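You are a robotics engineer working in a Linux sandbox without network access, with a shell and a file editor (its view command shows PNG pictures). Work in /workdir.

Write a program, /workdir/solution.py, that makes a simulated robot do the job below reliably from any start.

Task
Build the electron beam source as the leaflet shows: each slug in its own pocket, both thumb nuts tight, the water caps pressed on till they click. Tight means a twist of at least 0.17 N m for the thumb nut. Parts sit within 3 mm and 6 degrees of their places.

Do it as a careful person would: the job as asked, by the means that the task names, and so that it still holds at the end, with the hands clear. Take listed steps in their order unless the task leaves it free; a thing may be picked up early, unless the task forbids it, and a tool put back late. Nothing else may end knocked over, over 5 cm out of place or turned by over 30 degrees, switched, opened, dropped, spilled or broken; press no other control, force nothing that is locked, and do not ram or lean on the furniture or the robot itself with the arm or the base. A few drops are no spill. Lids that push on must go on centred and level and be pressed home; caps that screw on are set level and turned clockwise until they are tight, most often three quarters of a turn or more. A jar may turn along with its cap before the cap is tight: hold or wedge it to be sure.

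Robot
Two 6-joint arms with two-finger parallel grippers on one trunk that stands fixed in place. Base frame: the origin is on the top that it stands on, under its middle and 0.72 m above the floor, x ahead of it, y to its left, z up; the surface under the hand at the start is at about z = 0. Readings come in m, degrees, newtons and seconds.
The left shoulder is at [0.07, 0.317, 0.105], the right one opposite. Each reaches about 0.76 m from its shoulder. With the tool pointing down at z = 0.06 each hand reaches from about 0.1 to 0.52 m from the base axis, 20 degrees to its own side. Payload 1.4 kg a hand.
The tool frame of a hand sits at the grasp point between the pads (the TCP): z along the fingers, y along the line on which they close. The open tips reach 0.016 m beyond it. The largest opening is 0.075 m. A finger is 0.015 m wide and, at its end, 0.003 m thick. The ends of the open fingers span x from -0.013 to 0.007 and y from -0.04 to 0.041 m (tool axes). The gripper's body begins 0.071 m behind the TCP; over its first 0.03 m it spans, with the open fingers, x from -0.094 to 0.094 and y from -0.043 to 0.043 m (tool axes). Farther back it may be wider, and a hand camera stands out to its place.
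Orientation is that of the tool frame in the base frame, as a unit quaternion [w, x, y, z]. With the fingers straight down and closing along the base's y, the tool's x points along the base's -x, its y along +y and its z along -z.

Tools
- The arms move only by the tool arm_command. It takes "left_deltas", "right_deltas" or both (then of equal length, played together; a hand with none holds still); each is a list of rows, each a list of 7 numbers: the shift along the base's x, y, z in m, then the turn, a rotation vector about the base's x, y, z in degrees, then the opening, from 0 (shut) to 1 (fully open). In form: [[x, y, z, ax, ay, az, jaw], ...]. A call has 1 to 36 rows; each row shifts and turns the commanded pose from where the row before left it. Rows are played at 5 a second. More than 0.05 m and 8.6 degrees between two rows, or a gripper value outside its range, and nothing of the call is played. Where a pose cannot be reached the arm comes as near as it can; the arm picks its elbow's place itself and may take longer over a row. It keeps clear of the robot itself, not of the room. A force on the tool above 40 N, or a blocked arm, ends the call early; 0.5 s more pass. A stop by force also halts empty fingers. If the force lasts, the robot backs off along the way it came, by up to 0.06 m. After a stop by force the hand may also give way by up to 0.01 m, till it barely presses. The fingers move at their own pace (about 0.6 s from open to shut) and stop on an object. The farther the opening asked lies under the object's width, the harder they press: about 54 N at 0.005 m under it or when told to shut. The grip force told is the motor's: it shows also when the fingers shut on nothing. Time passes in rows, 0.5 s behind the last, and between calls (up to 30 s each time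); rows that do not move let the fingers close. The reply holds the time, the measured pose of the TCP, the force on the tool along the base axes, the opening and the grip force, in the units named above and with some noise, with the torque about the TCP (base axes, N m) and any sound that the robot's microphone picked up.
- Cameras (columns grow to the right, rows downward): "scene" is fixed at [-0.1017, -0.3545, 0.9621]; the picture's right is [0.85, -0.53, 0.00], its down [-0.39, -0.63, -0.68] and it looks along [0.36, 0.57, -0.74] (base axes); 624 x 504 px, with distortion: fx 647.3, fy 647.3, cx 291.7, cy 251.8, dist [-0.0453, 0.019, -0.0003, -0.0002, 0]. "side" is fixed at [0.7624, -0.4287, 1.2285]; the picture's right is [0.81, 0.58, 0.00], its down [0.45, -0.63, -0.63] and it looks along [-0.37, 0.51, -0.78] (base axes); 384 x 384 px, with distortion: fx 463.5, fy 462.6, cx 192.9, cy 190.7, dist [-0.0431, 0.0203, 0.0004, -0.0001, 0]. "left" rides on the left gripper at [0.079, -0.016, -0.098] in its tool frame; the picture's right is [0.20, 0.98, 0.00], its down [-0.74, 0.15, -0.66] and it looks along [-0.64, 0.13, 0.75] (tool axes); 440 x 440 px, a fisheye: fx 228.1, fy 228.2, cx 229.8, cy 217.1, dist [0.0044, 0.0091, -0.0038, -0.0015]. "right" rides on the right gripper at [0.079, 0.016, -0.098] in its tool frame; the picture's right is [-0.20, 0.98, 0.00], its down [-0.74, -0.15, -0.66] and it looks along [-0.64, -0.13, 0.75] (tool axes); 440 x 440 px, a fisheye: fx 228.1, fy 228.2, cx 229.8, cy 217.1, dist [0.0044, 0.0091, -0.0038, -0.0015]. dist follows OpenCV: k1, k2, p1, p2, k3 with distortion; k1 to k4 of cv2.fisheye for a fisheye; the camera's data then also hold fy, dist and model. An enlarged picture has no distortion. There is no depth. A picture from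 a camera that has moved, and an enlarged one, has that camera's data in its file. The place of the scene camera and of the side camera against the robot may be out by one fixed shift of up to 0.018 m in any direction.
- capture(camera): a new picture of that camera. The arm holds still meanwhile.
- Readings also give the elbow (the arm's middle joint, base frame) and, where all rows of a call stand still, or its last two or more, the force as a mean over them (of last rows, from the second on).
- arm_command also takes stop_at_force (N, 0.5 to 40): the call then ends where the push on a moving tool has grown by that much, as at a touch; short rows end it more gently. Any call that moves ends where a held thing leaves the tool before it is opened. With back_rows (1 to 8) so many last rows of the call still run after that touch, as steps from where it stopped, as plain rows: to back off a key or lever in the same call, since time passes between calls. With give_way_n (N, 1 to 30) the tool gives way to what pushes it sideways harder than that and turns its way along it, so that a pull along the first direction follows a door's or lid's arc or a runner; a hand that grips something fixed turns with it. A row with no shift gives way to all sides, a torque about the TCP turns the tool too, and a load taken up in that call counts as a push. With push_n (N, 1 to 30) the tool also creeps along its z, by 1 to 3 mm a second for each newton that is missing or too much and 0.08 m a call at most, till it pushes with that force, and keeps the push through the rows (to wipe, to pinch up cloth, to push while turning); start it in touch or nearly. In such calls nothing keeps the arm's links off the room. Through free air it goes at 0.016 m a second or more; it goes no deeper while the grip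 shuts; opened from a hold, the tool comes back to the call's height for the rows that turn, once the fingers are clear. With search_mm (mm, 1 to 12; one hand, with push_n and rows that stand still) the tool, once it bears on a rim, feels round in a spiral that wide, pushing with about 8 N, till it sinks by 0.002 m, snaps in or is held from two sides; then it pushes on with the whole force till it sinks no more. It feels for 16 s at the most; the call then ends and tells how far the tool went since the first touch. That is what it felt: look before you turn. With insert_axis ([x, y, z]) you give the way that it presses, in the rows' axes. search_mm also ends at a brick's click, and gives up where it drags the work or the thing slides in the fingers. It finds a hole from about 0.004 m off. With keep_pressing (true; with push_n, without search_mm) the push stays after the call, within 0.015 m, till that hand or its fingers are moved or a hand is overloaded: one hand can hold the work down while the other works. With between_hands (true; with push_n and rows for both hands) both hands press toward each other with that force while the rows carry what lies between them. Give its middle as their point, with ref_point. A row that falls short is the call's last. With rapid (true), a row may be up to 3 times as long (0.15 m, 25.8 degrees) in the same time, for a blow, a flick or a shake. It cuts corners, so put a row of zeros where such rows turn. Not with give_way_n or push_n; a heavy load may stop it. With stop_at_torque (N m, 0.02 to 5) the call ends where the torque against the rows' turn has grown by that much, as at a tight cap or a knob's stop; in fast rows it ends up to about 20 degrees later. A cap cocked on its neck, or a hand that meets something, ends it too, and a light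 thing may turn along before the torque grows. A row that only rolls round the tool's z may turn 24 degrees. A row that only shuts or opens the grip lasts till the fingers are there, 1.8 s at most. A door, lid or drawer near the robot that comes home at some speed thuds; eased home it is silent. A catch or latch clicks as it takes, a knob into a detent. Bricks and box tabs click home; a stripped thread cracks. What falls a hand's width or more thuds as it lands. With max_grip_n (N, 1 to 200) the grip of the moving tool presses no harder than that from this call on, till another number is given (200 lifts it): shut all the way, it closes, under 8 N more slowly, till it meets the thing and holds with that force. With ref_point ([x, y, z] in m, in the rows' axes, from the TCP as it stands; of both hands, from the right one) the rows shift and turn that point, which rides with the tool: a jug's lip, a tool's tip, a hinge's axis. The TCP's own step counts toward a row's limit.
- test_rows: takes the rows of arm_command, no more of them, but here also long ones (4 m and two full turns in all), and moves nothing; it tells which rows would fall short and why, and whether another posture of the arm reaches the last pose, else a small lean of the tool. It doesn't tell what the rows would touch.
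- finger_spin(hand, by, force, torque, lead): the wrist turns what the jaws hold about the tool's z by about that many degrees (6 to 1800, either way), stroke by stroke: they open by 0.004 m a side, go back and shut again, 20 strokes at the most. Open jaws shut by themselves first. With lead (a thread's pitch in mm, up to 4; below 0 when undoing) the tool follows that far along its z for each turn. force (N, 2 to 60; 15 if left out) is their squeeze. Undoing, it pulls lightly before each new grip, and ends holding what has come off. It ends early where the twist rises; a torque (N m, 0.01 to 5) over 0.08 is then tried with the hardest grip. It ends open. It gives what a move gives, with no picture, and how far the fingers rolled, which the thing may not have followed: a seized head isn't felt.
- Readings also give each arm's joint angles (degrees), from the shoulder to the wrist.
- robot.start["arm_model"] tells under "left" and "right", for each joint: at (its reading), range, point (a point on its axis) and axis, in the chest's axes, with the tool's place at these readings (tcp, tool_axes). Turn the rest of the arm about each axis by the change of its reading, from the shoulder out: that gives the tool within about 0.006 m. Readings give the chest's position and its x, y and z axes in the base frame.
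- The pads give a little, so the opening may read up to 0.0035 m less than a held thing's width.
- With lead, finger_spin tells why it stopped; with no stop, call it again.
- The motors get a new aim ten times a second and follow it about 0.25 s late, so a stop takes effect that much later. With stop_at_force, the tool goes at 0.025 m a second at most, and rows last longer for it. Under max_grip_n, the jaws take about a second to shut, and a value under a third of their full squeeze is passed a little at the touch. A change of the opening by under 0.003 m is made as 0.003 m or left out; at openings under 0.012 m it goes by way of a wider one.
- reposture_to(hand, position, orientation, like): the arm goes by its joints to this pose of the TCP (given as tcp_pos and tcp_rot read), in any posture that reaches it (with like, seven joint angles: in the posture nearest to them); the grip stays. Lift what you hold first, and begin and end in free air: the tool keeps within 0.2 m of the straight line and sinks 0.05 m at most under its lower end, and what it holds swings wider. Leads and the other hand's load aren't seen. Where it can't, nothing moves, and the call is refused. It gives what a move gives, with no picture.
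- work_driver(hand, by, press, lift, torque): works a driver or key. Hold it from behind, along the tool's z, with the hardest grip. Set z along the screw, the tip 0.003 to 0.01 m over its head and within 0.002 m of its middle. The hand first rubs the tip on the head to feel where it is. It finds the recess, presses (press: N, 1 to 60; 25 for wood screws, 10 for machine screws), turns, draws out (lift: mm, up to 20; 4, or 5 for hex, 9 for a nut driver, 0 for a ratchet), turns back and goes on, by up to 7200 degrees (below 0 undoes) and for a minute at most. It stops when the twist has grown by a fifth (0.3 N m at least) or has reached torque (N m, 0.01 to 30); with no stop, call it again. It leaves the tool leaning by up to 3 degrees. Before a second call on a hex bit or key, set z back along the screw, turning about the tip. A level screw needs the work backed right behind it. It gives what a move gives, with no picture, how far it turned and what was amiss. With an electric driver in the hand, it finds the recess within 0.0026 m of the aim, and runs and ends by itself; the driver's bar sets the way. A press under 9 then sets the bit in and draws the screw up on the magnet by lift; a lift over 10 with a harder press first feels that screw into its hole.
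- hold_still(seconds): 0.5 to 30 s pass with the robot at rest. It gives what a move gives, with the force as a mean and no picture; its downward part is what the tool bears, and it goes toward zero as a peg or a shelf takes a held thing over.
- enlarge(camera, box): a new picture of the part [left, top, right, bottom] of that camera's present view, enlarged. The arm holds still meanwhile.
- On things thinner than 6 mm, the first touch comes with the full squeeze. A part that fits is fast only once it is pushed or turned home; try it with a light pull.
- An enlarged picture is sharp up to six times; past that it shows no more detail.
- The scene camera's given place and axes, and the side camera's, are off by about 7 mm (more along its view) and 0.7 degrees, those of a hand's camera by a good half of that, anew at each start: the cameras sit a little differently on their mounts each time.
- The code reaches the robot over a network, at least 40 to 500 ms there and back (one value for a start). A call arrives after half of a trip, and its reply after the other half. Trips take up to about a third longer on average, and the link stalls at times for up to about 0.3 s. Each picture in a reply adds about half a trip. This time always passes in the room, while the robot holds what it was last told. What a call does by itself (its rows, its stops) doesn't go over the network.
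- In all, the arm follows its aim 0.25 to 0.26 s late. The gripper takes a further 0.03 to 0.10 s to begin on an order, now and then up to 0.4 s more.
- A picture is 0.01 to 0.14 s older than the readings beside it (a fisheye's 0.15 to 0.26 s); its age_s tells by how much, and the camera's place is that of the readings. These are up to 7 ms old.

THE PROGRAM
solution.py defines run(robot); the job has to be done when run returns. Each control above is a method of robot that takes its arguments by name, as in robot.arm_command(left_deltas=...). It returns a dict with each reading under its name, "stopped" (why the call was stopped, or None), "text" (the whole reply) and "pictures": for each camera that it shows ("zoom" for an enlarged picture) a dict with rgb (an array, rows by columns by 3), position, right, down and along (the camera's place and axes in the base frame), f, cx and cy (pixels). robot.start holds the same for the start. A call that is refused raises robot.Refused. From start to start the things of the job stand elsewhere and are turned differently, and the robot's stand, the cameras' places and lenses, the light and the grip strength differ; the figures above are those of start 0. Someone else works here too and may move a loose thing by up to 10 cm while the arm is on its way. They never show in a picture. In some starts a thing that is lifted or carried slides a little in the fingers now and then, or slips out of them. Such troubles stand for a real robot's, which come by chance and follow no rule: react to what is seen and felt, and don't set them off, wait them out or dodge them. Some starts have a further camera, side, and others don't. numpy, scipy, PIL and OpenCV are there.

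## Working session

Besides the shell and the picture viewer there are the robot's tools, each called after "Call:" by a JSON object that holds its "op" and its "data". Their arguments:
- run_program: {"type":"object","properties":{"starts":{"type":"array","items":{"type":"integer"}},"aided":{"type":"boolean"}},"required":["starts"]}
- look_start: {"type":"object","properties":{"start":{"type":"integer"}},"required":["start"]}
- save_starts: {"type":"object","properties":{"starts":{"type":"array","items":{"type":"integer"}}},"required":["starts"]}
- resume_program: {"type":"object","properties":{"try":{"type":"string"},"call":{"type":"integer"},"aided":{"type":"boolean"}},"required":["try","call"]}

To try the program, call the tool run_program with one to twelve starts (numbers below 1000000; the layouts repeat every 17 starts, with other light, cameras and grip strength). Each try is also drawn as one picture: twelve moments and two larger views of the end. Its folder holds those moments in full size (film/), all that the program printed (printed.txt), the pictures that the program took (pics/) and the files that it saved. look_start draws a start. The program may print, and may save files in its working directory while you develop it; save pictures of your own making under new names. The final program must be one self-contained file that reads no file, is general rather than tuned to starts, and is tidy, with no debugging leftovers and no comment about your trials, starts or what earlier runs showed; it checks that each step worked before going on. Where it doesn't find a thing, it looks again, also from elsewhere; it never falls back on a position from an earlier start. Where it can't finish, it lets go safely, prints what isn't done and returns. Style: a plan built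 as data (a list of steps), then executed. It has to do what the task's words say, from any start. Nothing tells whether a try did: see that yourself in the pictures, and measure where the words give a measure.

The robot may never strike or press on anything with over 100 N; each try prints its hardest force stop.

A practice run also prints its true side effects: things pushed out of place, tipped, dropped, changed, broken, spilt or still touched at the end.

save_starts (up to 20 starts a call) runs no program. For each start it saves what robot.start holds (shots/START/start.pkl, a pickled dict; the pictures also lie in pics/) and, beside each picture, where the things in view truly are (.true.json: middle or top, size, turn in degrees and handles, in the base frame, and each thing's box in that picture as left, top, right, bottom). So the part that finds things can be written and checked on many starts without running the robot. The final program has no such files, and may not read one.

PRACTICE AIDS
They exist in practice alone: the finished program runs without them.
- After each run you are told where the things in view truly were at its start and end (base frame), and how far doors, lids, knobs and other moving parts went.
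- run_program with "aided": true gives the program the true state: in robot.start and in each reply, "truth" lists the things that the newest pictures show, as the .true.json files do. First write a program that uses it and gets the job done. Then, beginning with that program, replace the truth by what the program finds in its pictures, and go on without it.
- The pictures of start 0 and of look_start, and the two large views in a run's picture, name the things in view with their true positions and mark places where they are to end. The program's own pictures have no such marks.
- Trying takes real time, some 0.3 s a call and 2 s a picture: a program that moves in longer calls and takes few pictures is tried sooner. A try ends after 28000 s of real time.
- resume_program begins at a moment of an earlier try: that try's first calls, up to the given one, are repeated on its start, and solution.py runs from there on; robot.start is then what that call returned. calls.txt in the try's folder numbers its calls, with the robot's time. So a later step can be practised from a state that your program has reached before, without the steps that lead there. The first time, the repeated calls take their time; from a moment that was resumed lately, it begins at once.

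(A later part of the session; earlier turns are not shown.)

```bash
cd /workdir; cat src/d_arm.py
```

```text
# ------------------------------------------------------------------------------------------- arms

FLOOR = 38.0    # the arms travel as if the bench were this much higher, in case a part has been moved
LIFT = 55.0


def links(joints):
    """Frames of the upper arm, forearm, wrist and tool, from the arm's foot."""
    q = np.moveaxis(np.asarray(joints, float), -1, 0)
    upper = rot('z', q[0]) @ shift(20, 0, 105) @ rot('y', q[1])
    fore = upper @ shift(z=264) @ rot('y', q[2])
    wrist = fore @ shift(-60, 0, 245) @ rot('y', q[3] - 180)
    return upper, fore, wrist, wrist @ shift(z=-74) @ rot('x', q[4]) @ rot('z', q[5]) @ DOWN @ shift(44, 0, 166.3)


def solve(tool):
    """Joint angles for tool poses given from the arm's foot; nan where there are none."""
    hub = tool @ shift(-44, 0, -166.3) @ DOWN
    x, y, z = np.moveaxis(hub[..., :3, 3], -1, 0)
    swing = np.arctan2(y, x)
    turn = rot('z', -np.degrees(swing)) @ hub
    pitch = np.arctan2(turn[..., 0, 2], turn[..., 2, 2])
    out, up = np.hypot(x, y) - 20 + 74 * np.sin(pitch), z - 105 + 74 * np.cos(pitch)
    fore = np.hypot(60, 245)
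    cosine = (out ** 2 + up ** 2 - 264 ** 2 - fore ** 2) / (2 * 264 * fore)
    bend = np.arccos(np.where(np.abs(cosine) < 1, cosine, np.nan))
    shoulder = np.arctan2(out, up) - np.arctan2(fore * np.sin(bend), 264 + fore * cosine)
    elbow = bend + np.arctan2(60, 245)
    return np.degrees(np.stack([swing, shoulder, elbow, pitch + np.pi - shoulder - elbow,
                                -np.arcsin(turn[..., 1, 2].clip(-1, 1)),
                                np.arctan2(turn[..., 1, 0], turn[..., 1, 1])], -1))


def posture(swing, out, up, pitch, roll, spin):
    """Joint angles that hold the tool so far out and up, turned so from pointing down."""
    return solve(rot('z', swing) @ shift(out, 0, up) @ rot('y', pitch) @ rot('x', roll) @ rot('z', spin) @ DOWN)


def camera_reading(picture):
    return frame(picture['right'], picture['down'], picture['along'], 1000 * np.array(picture['position']))


class Camera:
    """Takes enlarged pictures of chosen places."""

    def __init__(self, robot, name):
        self.robot, self.name = robot, name
        picture = robot.start['pictures'][name]
        self.f, self.centre = picture['f'], np.array([picture['cx'], picture['cy']])
        self.size = np.array(np.shape(picture['rgb'])[1::-1])
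        self.fisheye = picture.get('model') == 'fisheye'
        self.reading = camera_reading(picture)

    def pixels(self, pose, points):
        local = moved(inv(pose), points)
        off = norm(local[..., :2], axis=-1, keepdims=True) + 1e-9
        angle = np.arctan2(off, local[..., 2:])
        return self.centre + self.f * local[..., :2] / off * (angle if self.fisheye else np.tan(angle.clip(0, 1.4)))

    def box(self, pose, points, margin, widest=1000):
        pixels = self.pixels(pose, points).clip(0, self.size)
        middle, half = (pixels.min(0) + pixels.max(0)) / 2, np.ptp(pixels, axis=0) / 2 + margin
        half = np.clip((half / self.size).max() * self.size, self.size / 12, np.minimum(widest, self.size / 2))
        middle = middle.clip(half, self.size - half)
        return np.r_[middle - half, middle + half]

    def enlarge(self, box):
        return self.robot.enlarge(camera=self.name, box=[int(v) for v in box])['pictures']['zoom']


class Arm:
    """One arm with its hand camera. It learns how its true pose differs from its readings."""

    OFFSETS, PLAY, FOOT, TOOL, SAG = slice(0, 6), slice(6, 12), slice(12, 15), slice(15, 21), slice(21, 24)
    PLAY_SIZE = np.array([0.08, 0.08, 0.1, 0.15, 0.15, 0.2])

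    def __init__(self, cell, side):
        self.cell, self.robot, self.side = cell, cell.robot, side
        self.root = shift(60, 300 if side == 'left' else -300)
        self.camera = Camera(self.robot, side)
        self.tiles = [np.r_[self.camera.centre + corner, self.camera.centre + corner + 180] for corner in ([-160, -157], [-20, -157])]
        self.errors = np.zeros(24)
        self.cover = spread(1.2, 0.7, 0.8, 2.5, 1.2, 2, *self.PLAY_SIZE, 16, 16, 6,
                            1, 1, 1, 0.3, 0.3, 0.3, 0.3, 0.4, 0.3)
        self.joints, self.load, self.held, self.parking = None, None, None, None
        self.note(self.robot.start)
        self.aim, self.jaw = self.reading, self.width
        self.stated_mount = self.mount = inv(self.reading) @ self.camera.reading

    # What is known of the arm

    def note(self, reply):
        w, x, y, z = reply[self.side + '_tcp_rot']
        reading = shift(*1000 * np.array(reply[self.side + '_tcp_pos']))
        reading[:3, :3] = Rotation.from_quat([x, y, z, w]).as_matrix()
        self.width, self.reply = 1000 * reply[self.side + '_width'], reply
        self.cell.sounds += f' {reply["heard"]}' if reply.get('heard') else ''
        self.note_pose(reading)

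    def note_pose(self, reading):
        joints = solve(inv(self.root) @ reading)
        if self.joints is not None:
            kept = np.ones(24)
            kept[self.PLAY] = np.exp(-np.abs(joints - self.joints) / 8)
            self.errors, self.cover = self.errors * kept, self.cover * np.outer(kept, kept)
            self.cover[self.PLAY, self.PLAY] += np.diag(self.PLAY_SIZE ** 2 * (1 - kept[self.PLAY] ** 2))
        self.reading, self.joints = reading, joints

    def bending(self, joints, errors):
        """True minus read joint angles."""
        fore = np.radians(joints[..., 1] + joints[..., 2])
        levers = np.stack([np.sin(np.radians(joints[..., 1])), np.sin(fore) - 1,
                           np.sin(fore + np.radians(joints[..., 3]))], -1)
        out = np.zeros_like(joints) + errors[self.OFFSETS] + errors[self.PLAY]
        out[..., 1:4] += errors[self.SAG] * np.cumsum(levers[..., ::-1], -1)[..., ::-1]
        return out

    def foot(self, errors=None):
        return shift(*(self.errors if errors is None else errors)[self.FOOT]) @ self.cell.stand @ self.root

    def frames(self, joints, errors=None):
        errors = self.errors if errors is None else errors
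        *frames, tool = (self.foot(errors) @ link for link in links(joints + self.bending(joints, errors)))
        return *frames, tool @ twist(errors[self.TOOL])

    def joints_for(self, tool):
        true = solve(inv(self.foot()) @ tool @ inv(twist(self.errors[self.TOOL])))
        return true - self.bending(true, self.errors)

    def leeway(self, joints):
        """Degrees to the nearest joint limit."""
        low, high = LIMITS[self.side]
        return np.nan_to_num(np.minimum(joints - low, high - joints).min(-1), nan=-2.0)

    @property
    def tool(self):
        return self.frames(self.joints)[3]

    @property
    def torque(self):
        return self.reply[self.side + '_wrist_torque'][2]

    @property
    def push(self):
        return self.reply[self.side + '_contact_force'][2]

    @property
    def lens(self):
        return self.tool @ self.mount

    def balls(self, joints, width=None):
        """Middles and radii of balls round the links, then round the hand."""
        frames = self.frames(joints)
        hand = hand_balls(self.side, round(min(self.width if width is None else width, STROKE)))
        middles = [moved(frames[k], LINK_BALLS[LINK_BALLS[:, 0] == k, 1:4]) for k in range(3)]
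        return np.concatenate(middles + [moved(frames[3], hand[:, :3])], -2), np.r_[LINK_BALLS[:, 4], hand[:, 3]]

    def body(self, joints=None):
        middles, radii = self.balls(self.joints if joints is None else joints)
        return Balls(middles[radii > 2.9], np.maximum(radii[radii > 2.9], 8))

    def clearance(self, joints, things, width=None, load=None, floor=0.0, swell=1.0, cap=25.0):
        """Least gap, for each set of joint angles, between the things and the arm with a load's points."""
        middles, radii = self.balls(joints, width)
        upper, count = middles[:, :4], len(LINK_BALLS)
        hand, large = middles[:, count:][:, radii[count:] > 10], radii[count:][radii[count:] > 10]
        own = (norm(hand[:, :, None] - upper[:, None], axis=-1) - swell * large[:, None] - radii[:4]).min((1, 2))
        radii = np.minimum(swell * radii, radii + 25 * (swell - 1))
        if load is not None:
            middles = np.concatenate([middles, moved(self.frames(joints)[3], load)], 1)
            radii = np.r_[radii, np.ones(len(load))]
        pedestal = Thing(PEDESTAL_ZONE, self.foot())
        gaps = np.minimum(middles[..., 2] - radii - floor, cap).ravel()
        points, sizes = middles.reshape(-1, 3), np.tile(radii, len(middles))
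        for thing in [pedestal] + things:
            near = np.tile(np.arange(len(radii)) >= (3 if thing is pedestal else 0), len(middles))
            if isinstance(thing, Thing):
                near &= points[:, 2] - sizes < thing.corners[:, 2].max() + cap
            gaps[near] = np.minimum(gaps[near], thing.gaps(points[near], sizes[near], cap))
        return np.minimum(gaps.reshape(len(middles), -1).min(1), own)

    # Seeing

    def view(self, box):
        picture = self.camera.enlarge(box)
        self.note_pose(camera_reading(picture) @ inv(self.stated_mount))
        hand = Thing(hand_shape(self.side, round(self.width)), self.tool)
        if self.load:
            self.load.pose = self.tool @ self.held
        return View(picture, self.lens, [hand, self.cell.other(self).body()] + self.cell.screens())

    def look_at(self, points, margin=12):
        return self.view(self.camera.box(self.lens, points, margin, 115))

    def find_mount(self):
        """Finds how the camera sits on the hand, from the fingers in its picture."""
        outline = Shape(*hand_shape(self.side, round(self.width, 1)).pieces[2::3])
        tips = grid([-30, 10], [-55, 55], [-25, 25])
        view = View(self.camera.enlarge(self.camera.box(self.stated_mount, tips, 0)), self.stated_mount)
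        found = fit(outline, shift(), spread(4, 4, 4, 0.35, 0.35, 0.35), view, tries=4)
        if found.score > 0.7:
            self.mount = inv(found.pose) @ self.stated_mount
        return found.score > 0.7

    def sight(self, view, thing, loose, least):
        """Fits a thing to a view, and corrects by it what is known of the arm's errors.

        loose is the covariance of the thing's own pose. The fit is given as the arm then has it.
        """
        def apparent(errors):
            return untwist(inv(thing.pose) @ view.camera @ inv(self.frames(self.joints, errors)[3] @ self.mount) @ thing.pose)

        rates = np.transpose([(apparent(self.errors + 0.01 * e) - apparent(self.errors)) / 0.01 for e in np.eye(24)])
        for doubt in (0.1, 6.0):
            cover = self.cover.copy()
            cover[self.PLAY, self.PLAY] += np.diag(doubt * self.PLAY_SIZE ** 2)
            own = rates @ cover @ rates.T
            found = fit(thing.shape, thing.pose, own + loose, view, thing)
            if found.score > least:
                share = own @ inv(own + loose) @ untwist(inv(thing.pose) @ found.pose)
                for _ in range(3):
                    self.errors = self.errors + cover @ rates.T @ inv(own) @ (share - apparent(self.errors))
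                gain = cover @ rates.T @ inv(own + loose)
                self.cover = cover - gain @ (own + loose - found.cover) @ gain.T
                break
        correction, view.camera = self.lens @ inv(view.camera), self.lens
        return found._replace(pose=correction @ found.pose)

    def look_at_plate(self):
        """Sights the part of the plate that the camera sees best."""
        pixels = self.camera.pixels(self.lens, PLATE_MARKS)
        open_view = (norm(pixels - self.camera.centre, axis=1) < 215) & (pixels[:, 1] < self.camera.centre[1] + 90)
        if open_view.sum() < 4:
            return False
        return self.sight(self.look_at(PLATE_MARKS[open_view], 8), self.cell.plate, np.zeros((6, 6)), 0.48).score > 0.48

    def stations(self, count=2500):
        """Joint angles, spread at random, that hold the hand clear over the bench."""
        joints = posture(*np.random.default_rng(count).uniform(
            [-115, 140, 90, -55, -25, -100], [115, 500, 280, 12, 25, 100], (count, 6)).T)
        return joints[self.leeway(joints) > 4]

    def in_view(self, joints, points):
        """Which points lie in that part of the picture which the fingers leave open."""
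        pixels = self.camera.pixels(self.frames(joints)[3] @ self.mount, points) - self.camera.centre
        return (np.abs(pixels - [0, -65]) < [135, 90]).all(-1)

    def doubt(self, joints):
        """How much a sighting from each set of joint angles would tell."""
        back = inv(self.frames(joints)[3])
        rates = np.stack([untwist(back @ self.frames(joints, self.errors + 0.01 * e)[3]) / 0.01 for e in np.eye(24)], -1)
        return np.linalg.slogdet(rates @ self.cover @ rates.transpose(0, 2, 1) + spread(0.7, 0.7, 0.7, 0.2, 0.2, 0.2))[1]

    # Moving

    def visit(self, stations, merits, room=22.0, but=None):
        """Goes to the best of the stations that it can get to, and tells which that is."""
        order = np.argsort(-merits)[:400]
        things = self.cell.obstacles(self, but)
        for some in np.array_split(order, 1 + len(order) // 40):
            for k in some[self.clearance(stations[some], things, None, self.load_points(), FLOOR) > room][:2]:
                corners = self.find_way(stations[k])
                if corners is not None:
                    self.follow(corners)
                    return k
        raise Trouble(f'the {self.side} arm has nowhere to go')

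    def send(self, readings, rest=1, **options):
        """Plays rows that lead the commanded pose through the given read poses."""
        jaw = float(np.clip(self.jaw / STROKE, 0, 1))
        steps = [step_between(a, b) for a, b in zip([self.aim] + readings, readings)] + [np.zeros(6)] * rest
        rows = [[*map(float, step[:3] / 1000), *map(float, step[3:]), jaw] for step in steps]
        for first in range(0, len(rows), 36):
            try:
                self.note(self.robot.arm_command(**{self.side + '_deltas': rows[first:first + 36]}, **options))
            except self.robot.Refused as refusal:
                raise Trouble(f'a move was refused: {refusal}') from None
            if self.reply['stopped']:
                self.aim = self.reading
                return False
        self.aim = readings[-1] if readings else self.aim
        return True

    def slide(self, step, pace=12.0, rest=1, **options):
        """Moves the commanded pose straight by a step in the robot's axes, at pace mm a row."""
        count = int(np.ceil(max(norm(step[:3]) / pace, norm(step[3:]) / 5, 1)))
        return self.send([stepped(self.aim, step * k / count) for k in range(1, count + 1)], rest, **options)

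    def rise(self, height, pace=8.0):
        return self.slide(np.r_[0, 0, height, 0, 0, 0], pace)

    def reading_for(self, tool):
        joints = self.joints_for(tool)
        if np.min(self.leeway(joints)) < -1:
            raise Trouble('the hand cannot reach there')
        return self.root @ links(joints)[3]

    def step_to(self, tool):
        """The step in the robot's axes from the present reading to a true pose of the tool."""
        return step_between(self.reading, self.reading_for(tool))

    def trace(self, tools, **options):
        """Leads the tool through true poses, one to a row, as high over them as it is commanded now."""
        lead = shift(z=np.clip(self.aim[2, 3] - self.reading[2, 3], -2, 10))
        return self.send(list(lead @ self.reading_for(tools)), **options)

    def reach(self, tool, pace=12.0, **options):
        return self.slide(self.step_to(tool), pace, **options)

    def settle(self, tool, within=0.35):
        """Creeps to a pose in free air, making up for the lag of the soft joints."""
        lag = step_between(self.aim, self.reading)
        for _ in range(6):
            step = self.step_to(tool)
            miss = step_between(self.tool @ shift(z=25), tool @ shift(z=25))
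            if norm(miss[:2]) < within and abs(miss[2]) < 3 * within and norm(miss[3:]) < 1.5 * within:
                return
            self.insist(self.slide(0.9 * step, 8.0))
            if norm((step_between(self.aim, self.reading) - lag)[:3]) > 10:
                raise Trouble(f'the {self.side} hand is held up by something')

    def insist(self, arrived):
        if not arrived:
            raise Trouble(f'the {self.side} arm was stopped: {self.reply["stopped"]}')

    def spans(self, width):
        return -5 < self.width - width < 3

    def holds_load(self):
        return self.spans(self.load.kind.span(inv(self.held)))

    def mind_load(self):
        if not self.holds_load():
            raise Trouble(f'the {self.load.name} has left the fingers')

    def set_jaw(self, width, **options):
        self.jaw = min(width, STROKE)
        self.send([], 2, **options)

    def load_points(self):
        return None if self.load is None else moved(self.held, self.load.points)

    def travel(self, goal):
        """Goes to the goal's joint angles by a way that is clear of everything."""
        for margin in (14.0, 6.0) if self.leeway(goal) > -1 else ():
            corners = self.find_way(goal, margin)
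            if corners is not None:
                return self.follow(corners)
        raise Trouble(f'the {self.side} arm finds no clear way')

    def follow(self, corners):
        readings = []
        for a, b in zip(corners, corners[1:]):
            tools = self.root @ links(np.linspace(a, b, 9))[3]
            steps = np.array([step_between(p, q) for p, q in zip(tools, tools[1:])])
            count = int(8 * max(norm(steps[:, :3], axis=1).max() / 34, norm(steps[:, 3:], axis=1).max() / 7.2)) + 1
            shares = np.r_[0.4, np.arange(count + 1) + 1.0, count + 1.4] / (count + 1.4)
            shares[1:-1] -= 0.2 / (count + 1.4)
            readings += list(self.root @ links(a + shares[:, None] * (b - a))[3])
        self.aim = self.reading
        self.insist(self.send(readings, 2))

    def byways(self, ends, random, count=70):
        """Joint angles by which a way between two ends may lead: over them, higher up or drawn in."""
        between = ends[0] + random.uniform(-0.3, 1.3, (count, 1)).clip(0, 1) * (ends[1] - ends[0])
        aside = ([0, -5, 85, 70, 0, 0] - between) * [0, 1, 1, 1, 1, 0] + random.normal(0, [20, 12, 15, 15, 15, 50], (count, 6))
        over = self.joints_for(np.array([shift(z=z) @ tool for tool in self.frames(ends)[3] for z in (25, 60)]))
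        drawn_in = posture(*random.uniform([ends[:, 0].min() - 15, 110, 70, -15, -10, -100],
                                           [ends[:, 0].max() + 15, 260, 200, 25, 10, 100], (2 * count, 6)).T)
        joints = np.vstack([between + random.uniform(0, 1, (count, 1)) ** 2 * aside, over, drawn_in])
        return joints[self.leeway(joints) > 0]

    def find_way(self, goal, margin=14.0):
        """Corners in joint space from here to the goal, found by growing a tree from either end."""
        things = self.cell.obstacles(self)
        width, load = max(self.width, self.jaw), self.load_points()
        ends = np.array([self.joints, goal])
        end_gaps, end_points = self.clearance(ends, things, width, load, FLOOR), self.frames(ends)[3][:, :3, 3]

        def free(a, b):
            joints = np.linspace(a, b, int(np.abs((b - a) * [1, 1, 1, 0.7, 0.6, 0.4]).max() / 1.3) + 3)
            away = norm(self.frames(joints)[3][:, None, :3, 3] - end_points, axis=-1)
            needed = (end_gaps - 1.5 + margin / 90 * away).min(1).clip(None, margin)
            return all((self.clearance(joints[some], things, width, load, FLOOR, cap=16) >= needed[some]).all()
                       for some in (slice(1, None, 6), slice(None)))

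        if free(*ends):
            return ends
        random, trees = np.random.default_rng(len(self.cell.shunned)), [[[end]] for end in ends]
        for _ in range(6):
            nodes = self.byways(ends, random)
            nodes = nodes[self.clearance(nodes, things, width, load, FLOOR) > margin]
            for node in sorted(nodes, key=lambda joints: norm(ends - joints, axis=1).sum()):
                joined = []
                for tree in sorted(trees, key=len):
                    nearest = sorted(tree, key=lambda way: norm((way[-1] - node) * [1, 1, 1, 1, 1, 0.4]))[:2]
                    way = next((way for way in nearest if free(way[-1], node)), None)
                    if way and len(tree) <= 25 + 3 * min(map(len, trees)) or way and joined:
                        tree.append(way + [node])
                        joined.append(tree)
                if len(joined) == 2:
                    return straightened(trees[0][-1] + trees[1][-1][-2::-1], free)
        return None


def straightened(corners, free):
    """Leaves out the corners that a way does not need."""
    if len(corners) < 3:
        return corners
    last = next((k for k in range(len(corners) - 1, 1, -1) if free(corners[0], corners[k])), 1)
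    return corners[:1] + straightened(corners[last:], free)
```

```bash
cd /workdir; cat src/e_cell.py
```

```text
# ------------------------------------------------------------------------------------------- cell

CELL_HEIGHT = 8.0    # the bench is searched in cells, each a point this high over it


class Post:
    """A camera that stands in the room."""

    def __init__(self, cell, camera, lens):
        self.cell, self.camera, self.lens, self.eye = cell, camera, lens, lens[:3, 3]
        self.tiles = [np.r_[corner, corner + 1] * np.tile(camera.size / 3, 2) for corner in grid(*[np.linspace(0, 2, 9)] * 2)]

    def screens(self):
        return [arm.body() for arm in self.cell.arms] + self.cell.screens()

    def view(self, box):
        return View(self.camera.enlarge(box), self.lens, self.screens())

    def look_at(self, points, margin=5):
        return self.view(self.camera.box(self.lens, points, margin))

    def coverage(self, points):
        """Which of the points each tile would show."""
        pixels, tiles = self.camera.pixels(self.lens, points), np.array(self.tiles)[:, None]
        clear = ~np.any([screen.hides(points, self.eye) for screen in self.screens()], axis=0)
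        clear &= 3 * self.camera.f / norm(points - self.eye, axis=1) > 1.0
        return clear & ((pixels > tiles[..., :2] + 12) & (pixels < tiles[..., 2:] - 12)).all(-1)


def find_plate(camera):
    """The plate's pose in the robot's frame as a camera has it, or None."""
    whole = View(camera.enlarge(np.r_[0, 0, camera.size]), camera.reading)
    spots = grid(np.arange(100, 650, 5), np.arange(-550, 550, 5), [0])
    for turns in ([0], [-12, -6, 6, 12]):
        for _, start in best_poses(whole, PLATE, shift(), turns, spots, 4, 5, 200):
            found = fit(PLATE, start, spread(8, 8, 10, 0.7, 0.7, 2), whole)
            if found.score > 0.45:
                close = View(camera.enlarge(camera.box(camera.reading, moved(found.pose, PLATE_MARKS), 8)), camera.reading)
                found = fit(PLATE, found.pose, spread(3, 3, 5, 0.7, 0.7, 1), close)
                if found.score > 0.45:
                    return found.pose
    return None


def rests(kind, disturbed):
    """The poses in which a part may be found, each with the turn after which it looks the same."""
    falls = kind.falls() if disturbed or kind.shape is CAP else []
    return [(shift(), kind.repeat)] + [(pose, 180 if kind.rolls else 360) for pose in falls]


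def sightings(view, kinds, cells, disturbed):
    """Parts of these kinds that seem to rest in the cells, the likeliest first."""
    found = []
    for kind in kinds:
        size = norm(kind.shape.high[:2])
        pitch = 5.0 if size > 35 else 10 / 3
        spots = (cells[:, None] + grid(*[np.arange(pitch / 2 - 5, 5, pitch)] * 2, [-CELL_HEIGHT])).reshape(-1, 3)
        for rest, repeat in rests(kind, disturbed):
            turns = np.arange(0, repeat or 1, 7.5 if size > 35 else 20)
            starts = best_poses(view, kind.shape, rest, turns, spots, pitch / 2.5, 4, 50 + 50 * (size > 70))
            found += [examine(view, kind, start) for score, start in starts if score > 0.3]
    return sorted((pair for pair in found if pair[0] > 0.5), key=lambda pair: -pair[0])


def examine(view, kind, start):
    """How well a part of this kind fits near a resting pose, and that part."""
    if kind.shape is CAP and tilt(start) > 45:
        start = cap_ends(start, view.eye)[1]
    found = fit(kind.shape, start, spread_at(start, 3, 0.5, 0.5, 8), view)
    colour = colour_of(view, kind, found.pose)
    if found.share < 0.4 or (kind.colours and not colour):
        return 0.0, None
    pose = stepped(start, step_between(start, found.pose) * [1, 1, 0, 0, 0, 1])
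    doubts = 0.1 * (1 - found.share) + 5 * max(abs(found.swell) - 0.03, 0)
    return (found.score + found.weakest) / 2 - doubts, Part(kind, pose, colour)


def colour_of(view, kind, pose, but=None):
    middle, edges = Thing(kind.shape, pose).middle, view.edges_of(kind.shape, pose, but)[0]
    points = middle + 0.7 * (moved(pose, edges[:, :3]) - middle)
    return colour_among(kind.colours, *view.colour(points)) if len(points) else None


class Cell:
    """The bench, what stands on it, and the arms and cameras round it."""

    def __init__(self, robot, kit):
        self.robot, self.kit, self.parts, self.posts, self.racks = robot, Counter(kit), [], [], []
        self.plate, self.leaflet, self.surveyed, self.stand = Thing(PLATE, shift()), LEAFLET_ZONE, False, None
        self.attempt, self.shunned = None, []    # arm and tool pose: now meant, and where things went wrong
        self.refuted, self.sounds = [], ''       # parts that were not there on a closer look; what was heard
        self.arms = [Arm(self, side) for side in ('left', 'right')]

    def other(self, arm):
        return self.arms[arm is self.arms[0]]

    def screens(self):
        """What may hide something from a camera."""
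        fixed = [self.plate, Thing(TRUNK, self.stand)] + [Thing(PEDESTAL, arm.foot()) for arm in self.arms]
        return fixed + [self.leaflet] * (self.leaflet is not LEAFLET_ZONE) + self.racks + self.parts

    def obstacles(self, arm, but=None, parked=False):
        other = self.other(arm)
        fixed = [self.plate, self.leaflet, Thing(TRUNK, self.stand), Thing(PEDESTAL_ZONE, other.foot())] + self.racks
        loose = [part for part in self.parts if part not in (arm.load, but)] + [UNKNOWN_PARTS] * (not self.surveyed)
        return fixed + SURROUNDINGS + loose + [other.body(other.parking if parked else None)]

    # Getting to know the place

    def place_cameras(self):
        """Finds the plate, and by it where the robot and the room's cameras stand."""
        for name in ('scene', 'side'):
            if name in self.robot.start['pictures']:
                camera = Camera(self.robot, name)
                plate = find_plate(camera)
                if plate is not None:
                    self.posts.append(Post(self, camera, inv(plate) @ camera.reading))
                    if self.stand is None:
                        self.stand = inv(shift(*plate[:2, 3]) @ rot('z', heading(plate[:, 0])))
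        if self.stand is None:
            raise Trouble('the base plate is not in sight')

    def calibrate(self, arm):
        """Sights the plate from postures that tell the most about the arm's errors."""
        mounted = arm.find_mount()
        count, stations = int(arm.look_at_plate()), arm.stations(6000)
        distances = norm(arm.frames(stations)[3][:, :3, 3], axis=1)
        stations = stations[(arm.in_view(stations, PLATE_MARKS).mean(1) > 0.6) & (distances < distances.min() + 300)]
        for _ in range(14):
            if count >= 6 and mounted:
                return
            k = arm.visit(stations, arm.doubt(stations) - 0.01 * norm(stations - arm.joints, axis=1))
            stations = stations[norm(stations - stations[k], axis=1) > 15]
            mounted = mounted or arm.find_mount()
            count += arm.look_at_plate()
        raise Trouble(f'the {arm.side} hand camera does not make out the plate and the fingers')

    def find_leaflet(self, arm):
        """Until it is found, the arms keep off all places where it might stand."""
        marks = moved(shift(220), [on_leaflet(y, up) for y, up in grid(np.arange(-250, 251, 50), [0, 100, 200])])
        spots, stations = grid(np.arange(150, 420, 4), np.arange(-380, 380, 5), [0]), arm.stations()
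        for _ in range(2):
            if self.leaflet is LEAFLET_ZONE:
                k = arm.visit(stations, arm.in_view(stations, marks).mean(1) - 0.001 * norm(stations - arm.joints, axis=1))
                view = arm.look_at(marks[arm.in_view(stations[k], marks)], 20)
                start = best_poses(view, LEAFLET, shift(), np.arange(-24, 25, 3), spots, 3, 1, 150)[0][1]
                found = fit(LEAFLET, start, spread(6, 6, 2, 0.5, 0.5, 2), view)
                if found.score > 0.6 and found.share > 0.5:
                    self.leaflet = Thing(LEAFLET, shift(*found.pose[:2, 3]) @ rot('z', heading(found.pose[:, 0])))
                stations = stations[norm(stations - stations[k], axis=1) > 40]

    def park(self, arm):
        """Folds an arm away, toward its own side as far as there is room."""
        if arm.parking is None:
            swing, out = grid(np.arange(-20, 61, 10), [160, 200, 240]).T
            stations = posture(swing if arm.side == 'left' else -swing, out, 150, -5, 0, 0)
            arm.parking = stations[arm.visit(stations, swing - out / 4)]
        elif np.abs(arm.parking - arm.joints).max() > 3:
            arm.travel(arm.parking)

    def call(self, arm):
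        """Makes room for an arm."""
        self.park(self.other(arm))
        return arm

    # Finding the parts

    def missing(self):
        return self.kit - Counter(part.name for part in self.parts)

    def detect(self, viewer, box, cells, least):
        """Adds the missing parts that show in a picture; tells which of the cells it showed."""
        view = viewer.view(box)
        shown = view.sees(cells) & (view.f / norm(cells - view.eye, axis=1) > 0.9)
        if shown.any():
            busy = cells[shown][view.busy(cells[shown])]
            kinds = [kind for kind in KINDS.values() if any(name.endswith(kind.name) for name in self.missing())]
            kinds = [RACK_OF_POLES if kind.shape is POLE and not self.racks else kind for kind in kinds]
            for _, part in sightings(view, kinds, busy, self.surveyed) if len(busy) else []:
                if part.name in self.missing() and self.may_be(part):
                    score, part = examine(viewer.look_at(part.corners), part.kind, part.pose)
                    if score > least and part.name in self.missing():
                        self.add(part)
        pixels = view.project(cells)
        return shown & ((pixels > 25) & (pixels < view.size - 25)).all(1)

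    def may_be(self, part):
        """Whether there is room for a part where it seems to be, and it was not looked for there in vain."""
        core = part.middle + 0.6 * (moved(part.pose, part.points) - part.middle)
        return (all(thing.gaps(core, np.zeros(len(core)), 5).min() > 0 for thing in self.screens())
                and all(other.name != part.name or norm(other.middle - part.middle) > 6 for other in self.refuted))

    def add(self, part):
        if part.kind is RACK_OF_POLES:
            self.racks.append(Thing(RACK, part.pose))
            self.parts += [Part(KINDS[part.name], part.pose @ slot, None) for slot in RACK_SLOTS]
        else:
            self.parts.append(part)

    def search(self, names, near=None, first=None):
        """Looks over the bench till none of the named parts is missing, beginning near a point."""
        cells = grid(np.arange(*BENCH[0], 10), np.arange(*BENCH[1], 10), [CELL_HEIGHT])
        cells[PLATE.distance(cells) < 0, 2] += 12 * self.surveyed
        cells = cells[(PLATE.distance(cells) > 3) & (self.leaflet.gaps(cells, np.zeros(len(cells)), 9) > 3)]
        odds = np.ones(len(cells)) if near is None else 1 + 100 * (norm(cells[:, :2] - near[:2], axis=1) < 125)
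        for box in first.tiles if first else []:
            if set(names) & set(self.missing()):
                odds = np.where(self.detect(first, box, cells, 0.68), 0.05 * odds, odds)
        for turn in range(40):
            if not set(names) & set(self.missing()):
                return
            least = 0.67 - 0.003 * turn
            options = [(shown @ odds, post, box, shown) for post in self.posts for shown, box in zip(post.coverage(cells), post.tiles)]
            merit, post, box, shown = max(options, key=lambda option: option[0], default=(0, None, None, None))
            if merit > 0.04 * odds.sum():
                odds = np.where(self.detect(post, box, cells, least) | shown, 0.05 * odds, odds)
            else:
                arm, meant = self.go_and_see(cells, odds)
                shown = np.any([self.detect(arm, box, cells, least) for box in arm.tiles], axis=0)
                odds = odds * np.where(shown, 0.05, np.where(meant, 0.4, 1))
        self.refuted = []

    def go_and_see(self, cells, odds):
        """Takes a hand camera to where it sees the most of what is still open."""
        def seen(arm, joints, points):
            eyes = (arm.frames(joints)[3] @ arm.mount)[..., None, :3, 3]
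            return arm.in_view(joints, points) & (norm(points - eyes, axis=-1) < 450)

        options = []
        for arm in self.arms:
            stations = arm.stations(900)
            stations = stations[arm.clearance(stations, self.obstacles(arm, parked=True), floor=FLOOR) > 22]
            merits = seen(arm, stations, cells[::7]) @ odds[::7] * (1 - 0.001 * norm(stations - arm.joints, axis=1))
            options.append((merits.max(), arm, stations, merits))
        _, arm, stations, merits = max(options, key=lambda option: option[0])
        return arm, seen(arm, stations[self.call(arm).visit(stations, merits)], cells)

    def go_close(self, part, merit=lambda eyes: 0.0):
        """Takes a hand camera to where it has a clear, close view of a part."""
        options = []
        for arm in self.arms:
            stations = arm.stations(6000)
            stations = stations[arm.in_view(stations, [part.middle])[:, 0] & (norm(stations - arm.joints, axis=1) > 25)]
            eyes = (arm.frames(stations)[3] @ arm.mount)[:, :3, 3]
            merits = merit(eyes) - norm(eyes - part.middle, axis=1) - 0.1 * norm(stations - arm.joints, axis=1)
            best = np.argsort(-merits)[:60]
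            best = best[arm.clearance(stations[best], self.obstacles(arm, parked=True), floor=FLOOR) > 22] if len(best) else best
            for k in best:
                merits[k] -= 300 * any(screen.hides(part.middle[None], eyes[k])[0] for screen in self.screens() if screen is not part)
            options += [(merits[best].max(), arm, stations[best], merits[best])] if len(best) else []
        if not options:
            raise Trouble(f'no hand can get a view of the {part.name}')
        _, arm, stations, merits = max(options, key=lambda option: option[0])
        self.call(arm).visit(stations, merits)
        return arm

    def confirm(self, arm, part):
        """Looks whether a part is still there and notes where exactly; if not, it is looked for."""
        view = arm.look_at(part.corners, 14)
        found = arm.sight(view, part, spread_at(part.pose, 4, 0.25, 0.3, 6), 0.6)
        if found.weakest > 0.45 and found.share > 0.3 and colour_of(view, part.kind, found.pose, part) == part.colour:
            part.pose = found.pose
            return
        self.parts.remove(part)
        self.refuted.append(part)
        self.search([part.name], part.middle, arm)
        raise Trouble(f'the {part.name} was not where it had been')

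    def tell_ends(self, part):
        """Finds which end of a lying cap is open, by looking into one of them."""
        arm = self.go_close(part, lambda eyes: -1000 * (np.abs(unit(eyes - part.middle) @ part.pose[:3, 2]) < 0.5))
        part.pose = cap_ends(part.pose, arm.lens[:3, 3])[1]
        self.confirm(arm, part)
        view = arm.look_at(part.corners)
        facing, averted = cap_ends(part.pose, view.eye)
        hole, rim = (view.colour(moved(facing, ring(0, 0, 0, radius)))[2] for radius in (2.5, 7.5))
        part.pose, part.ends_known = facing if hole < 0.75 * rim else averted, True
```

```bash
cd /workdir; cat src/g_skills.py
```

```text
# ----------------------------------------------------------------------------------------- skills

def widest_opening(arm, part, tool, wider):
    """The first of the openings at which the fingers stay clear of the part's neighbours."""
    joints, things = arm.joints_for(tool)[None], arm.cell.obstacles(arm, part)
    widths = part.kind.span(inv(part.pose) @ tool) + np.array(wider)
    gaps = np.nan_to_num([arm.clearance(joints, things, width, cap=6)[0] for width in widths])
    return next(width for width, gap in zip(widths, gaps) if gap > min(1.5, max(gaps) - 0.2))


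def take(leg):
    """Looks at the part from close by, grips it and lifts it."""
    arm, part, cell = leg.arm, leg.part, leg.arm.cell
    arm.jaw = part.kind.span(leg.hold) + 30
    arm.travel(arm.joints_for(shift(z=LIFT) @ leg.start @ leg.hold))
    part.pose = leg.start
    cell.confirm(arm, part)
    if norm(part.pose[:2, 3] - leg.start[:2, 3]) > 10:
        raise Trouble(f'the {part.name} has been moved')
    arm.jaw = widest_opening(arm, part, part.pose @ leg.hold, (22, 18, 14, 10, 8, 6))
    above = shift(z=(part.corners[:, 2].max() - (part.pose @ leg.hold)[2, 3] + FINGERTIP + 5).clip(10, 30))
    arm.insist(arm.reach(above @ part.pose @ leg.hold, rest=2))
    cell.confirm(arm, part)
    grip = part.pose @ leg.hold
    arm.settle(above @ grip, 0.8)
    arm.insist(arm.reach(grip, 5.0, stop_at_force=14))
    arm.settle(grip, 0.6)
    arm.set_jaw(0)
    if not arm.spans(part.kind.span(leg.hold)):
        raise Trouble(f'the fingers close to {arm.width:.0f} mm, so they do not have the {part.name}')
    arm.load, arm.held, part.seated = part, inv(arm.tool) @ part.pose, False
    arm.held[1, 3] = inv(leg.hold)[1, 3]
    arm.insist(arm.rise(LIFT, 12))


def inspect_load(arm):
    """Measures how the part sits in the fingers."""
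    part = arm.load
    view = arm.look_at(moved(arm.tool @ arm.held, part.shape.corners), 14)
    axes = np.kron(np.eye(2), arm.held[:3, :3])
    free = 0.5 if part.shape is not CROSS else 4
    fits = []
    for doubt in (1, 3, 6):
        prior = axes.T @ spread(doubt, 0.4, doubt, 0.7, 3 * doubt, 1 + free) @ axes
        fits.append(fit(part.shape, part.pose, prior, view, part, tries=1 + doubt))
        if fits[-1].score > 0.7:
            break
    found = max(fits, key=lambda option: option.score)
    if found.score < 0.55:
        raise Trouble(f'the {part.name} does not show in the fingers')
    arm.held, part.pose = inv(arm.tool) @ found.pose, found.pose


def line_up(arm, pose, sight):
    """Brings the held part to a pose in free air."""
    if sight:
        arm.look_at_plate()
    before = arm.held
    inspect_load(arm)
    slip = step_between(before, arm.held)
    if norm(slip[:3]) > 7 or norm(slip[3:]) > 9:
        raise Trouble(f'the {arm.load.name} has slid in the fingers')
    arm.settle(pose @ inv(arm.held))


def gap_under(arm, pose):
    return (arm.tool @ arm.held)[2, 3] - pose[2, 3]


def lower(arm, pose):
    """Lowers the held part toward a pose till it bears; tells how far above that it came to rest.

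    The joints' friction can pass for a touch, so it goes on for as long as the part gets lower.
    """
    gaps = [np.inf]
    while len(gaps) < 6:
        arrived = arm.reach(shift(z=-3) @ pose @ inv(arm.held), 4.0, rest=2, stop_at_force=8)
        arm.mind_load()
        gaps.append(gap_under(arm, pose))
        if arrived or gaps[-1] < 1.5 or gaps[-1] > gaps[-2] - 1:
            break
    return gaps[-1]


def feel_in(arm, pose):
    """Feels round for the hole with a part that bears on a rim, and pushes it in."""
    arm.send([], 5, push_n=10, search_mm=4, insert_axis=[0, 0, -1])
    arm.aim = arm.reading
    arm.mind_load()
    return gap_under(arm, pose)


def let_go(arm, lift):
    """Opens the fingers round the part and draws the hand up."""
    part = arm.load
    part.pose = arm.tool @ arm.held
    arm.slide(step_between(arm.aim, arm.reading) * [0, 0, 1, 0, 0, 0], rest=0)
    arm.load = None
    arm.set_jaw(widest_opening(arm, part, arm.tool, (10, 8, 6)))
    arm.insist(arm.rise(lift))


def set_down(arm, pose):
    """Leaves the held part on the bench."""
    part = arm.load
    arm.travel(arm.joints_for(shift(z=LIFT) @ pose @ inv(arm.held)))
    line_up(arm, shift(z=8) @ pose, sight=False)
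    lower(arm, shift(z=-1) @ pose)
    let_go(arm, LIFT)
    part.pose = pose if tilt(pose) > 45 else shift(*pose[:2, 3]) @ rot('z', heading(pose[:, 0]))
    arm.cell.confirm(arm, part)


def candidates(cell, step):
    """The parts that would do for a step."""
    held = [arm.load for arm in cell.arms if arm.load]
    if not held and step.part in cell.missing():
        cell.search([step.part])
    parts = held or [part for part in cell.parts if part.name == step.part and not part.seated]
    if not parts:
        raise Trouble(f'no {step.part} is found')
    for part in parts:
        if not part.ends_known:
            cell.tell_ends(part)
    return parts


def fetch(cell, step):
    """Gets a part into a hand that can bring it to the step's seat, by way of berths if need be."""
    for _ in range(5):
        leg = choose_leg(cell, candidates(cell, step), step)
        if not leg.arm.load:
            cell.attempt = cell.call(leg.arm), leg.start @ leg.hold
            take(leg)
        cell.attempt = leg.arm, leg.end @ leg.hold
        if leg.final:
            return leg.arm, leg.part, leg.end
        set_down(leg.arm, leg.end)
    raise Trouble(f'the {step.part} gets no nearer to its place')


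def insert(arm, step, seat):
    """Lines the held part up just over where it can first touch, and lowers it in."""
    arm.travel(arm.joints_for(shift(z=step.lift) @ seat @ inv(arm.held)))
    for height in (step.depth + 4, step.depth + 2):
        line_up(arm, shift(z=height) @ seat, sight=True)
    gap = lower(arm, seat)
    if gap > step.proud + 2.5:
        gap = feel_in(arm, seat)
    if gap > step.proud + 2.5:
        raise Trouble(f'the {arm.load.name} stops {gap - step.proud:.0f} mm short')


def locate(arm, part, seat):
    """Measures how a part sits at its seat, and tells whether it shows there."""
    part.pose = seat
    arm.look_at_plate()
    view = arm.look_at(moved(seat, part.shape.corners * [1, 1, 1.3]), 14)
    fits = []
    for doubt in (1, 3):
        fits.append(fit(part.shape, seat, spread_at(seat, 1.2 * doubt, 2 * doubt, 2 * doubt, 2 * doubt), view, part, 1 + doubt))
        if fits[-1].score > 0.75:
            break
    found = max(fits, key=lambda option: option.score)
    part.pose = found.pose if found.score > 0.55 else seat
    return found.score > 0.55


def misfit(part, seat):
    """How far a part is from its seat, in mm and in degrees."""
    turn = untwist(inv(seat) @ part.pose)[3:]
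    return norm(part.middle - moved(seat, [part.shape.middle])[0]), norm(turn if part.kind.repeat else turn[:2])


def verify(arm, part, seat):
    """Checks that a part sits at its seat; if it seems not to, it is looked at again from elsewhere."""
    for again in (False, True):
        shows = locate(arm.cell.go_close(part) if again else arm, part, seat)
        off, askew = misfit(part, seat)
        part.seated = shows and off < 2.4 and askew < 4.7
        if part.seated:
            part.pose = seat
            return
    if not shows:
        arm.cell.parts.remove(part)
        raise Trouble(f'the {part.name} does not show at its place')
    raise Trouble(f'the {part.name} sits {off:.0f} mm and {askew:.0f} degrees off')


def place(cell, step):
    """Puts a part in its place."""
    arm, part, seat = fetch(cell, step)
    insert(arm, step, seat)
    let_go(arm, step.lift)
    verify(arm, part, seat)


def press_on(cell, step):
    """Sets a cap on its nipple and pushes harder, bit by bit, till it clicks."""
    arm, part, seat = fetch(cell, step)
    cell.sounds = ''
    insert(arm, step, seat)
    for _ in range(14):
        if 'snap' in cell.sounds or arm.push > 33 or gap_under(arm, seat) < -7.5 or not arm.slide(np.r_[0, 0, -2.5, 0, 0, 0], rest=2):
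            break
    let_go(arm, step.lift)
    if 'snap' not in cell.sounds:
        part.pose = seat
        raise Trouble(f'the {part.name} does not click')
    verify(arm, part, seat)


def nut_grips(seat, turns, heights):
    """Poses of the tool over a nut, turned clockwise by the turns."""
    return shift(z=5 + FINGERTIP + heights) @ seat @ rot('z', -turns) @ DOWN


def free_stroke(arm, part, seat):
    """The turns, in steps of a row, through which a hand can swing round a nut."""
    turns = np.arange(-360, 361, 12)
    joints = arm.joints_for(nut_grips(seat, turns, 0))
    free = (arm.leeway(joints) > 4) & (arm.leeway(arm.joints_for(nut_grips(seat, turns, 30))) > 2)
    if free.any():
        free[free] = arm.clearance(joints[free], arm.cell.obstacles(arm, part, True), 40, swell=1.1, cap=6) > 0.5
    return max((run[free[np.searchsorted(turns, run)]] for run in np.split(turns, np.flatnonzero(np.diff(free)) + 1)), key=len)[:19]


def pull_tight(arm, grips, idle):
    """Turns on step by step, and tells whether the twist has got well over what is asked."""
    readings, twists, k = arm.reading_for(grips), [0.0], 0
    while k + 3 < len(readings):
        stride = 1 if max(twists[-3:]) > 0.6 * TIGHT else 3
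        arm.slide(step_between(readings[k], readings[k + stride]), rest=2)
        twists.append(arm.torque - idle)
        k += stride
        if min(twists[-2:]) > 1.8 * TIGHT or twists[-1] > 2.4 * TIGHT or (np.array(twists) > 1.45 * TIGHT).sum() > 5:
            return True
    return False


def tighten(cell, step):
    """Runs a nut down its stud stroke by stroke, feeling for the twist near the end, and pulls it tight."""
    seat = step.seat
    part = min(cell.parts, key=lambda part: norm(part.pose[:3, 3] - seat[:3, 3]) + 1000 * (part.name != step.part))
    arm, stroke = max(((arm, free_stroke(arm, part, seat)) for arm in cell.arms), key=lambda pair: len(pair[1]))
    if len(stroke) < 5:
        raise Trouble('there is no room to turn the nut')
    cell.call(arm).jaw = part.kind.width + 12
    arm.travel(arm.joints_for(nut_grips(seat, stroke[0], 30)))
    if not locate(arm, part, part.pose) or norm(part.pose[:2, 3] - seat[:2, 3]) > 4:
        raise Trouble('the nut does not show on its stud')
    height, torques = part.pose[2, 3] - seat[2, 3], [0.05]
    arm.settle(nut_grips(seat, stroke[0], 20), 0.8)
    arm.insist(arm.reach(nut_grips(seat, stroke[0], max(height, 0)), 5.0, stop_at_force=14))

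    def turned():
        return stroke.mean() + heading((inv(nut_grips(seat, stroke.mean(), 0)) @ arm.tool)[:, 0])

    while height > -3:
        part.pose = shift(z=max(height, 0)) @ seat
        arm.settle(nut_grips(part.pose, stroke[0], 0), 1.0)
        arm.set_jaw(0)
        if not arm.spans(part.kind.width):
            raise Trouble(f'the fingers close to {arm.width:.0f} mm, so they do not have the nut')
        if height > 1.3 and torques[-1] < np.median(torques) + 0.7 * TIGHT:
            arm.trace(nut_grips(part.pose, stroke, -THREAD * (stroke - stroke[0]) / 360)[:-1])
            torques.append(arm.torque)
        elif pull_tight(arm, nut_grips(part.pose, np.arange(turned(), stroke[-1], 3.0), 0), np.median(torques[:6])):
            break
        height -= THREAD * (turned() - stroke[0]) / 360
        arm.set_jaw(part.kind.width + 12)
        back = np.linspace(turned(), stroke[0], 2 + int(abs(turned() - stroke[0]) / 18))
        arm.insist(arm.trace(nut_grips(seat, back, max(height, 0))))
    else:
        raise Trouble('the nut does not get tight')
    arm.set_jaw(part.kind.width + 12)
    arm.insist(arm.rise(25))
    verify(arm, part, seat)
```

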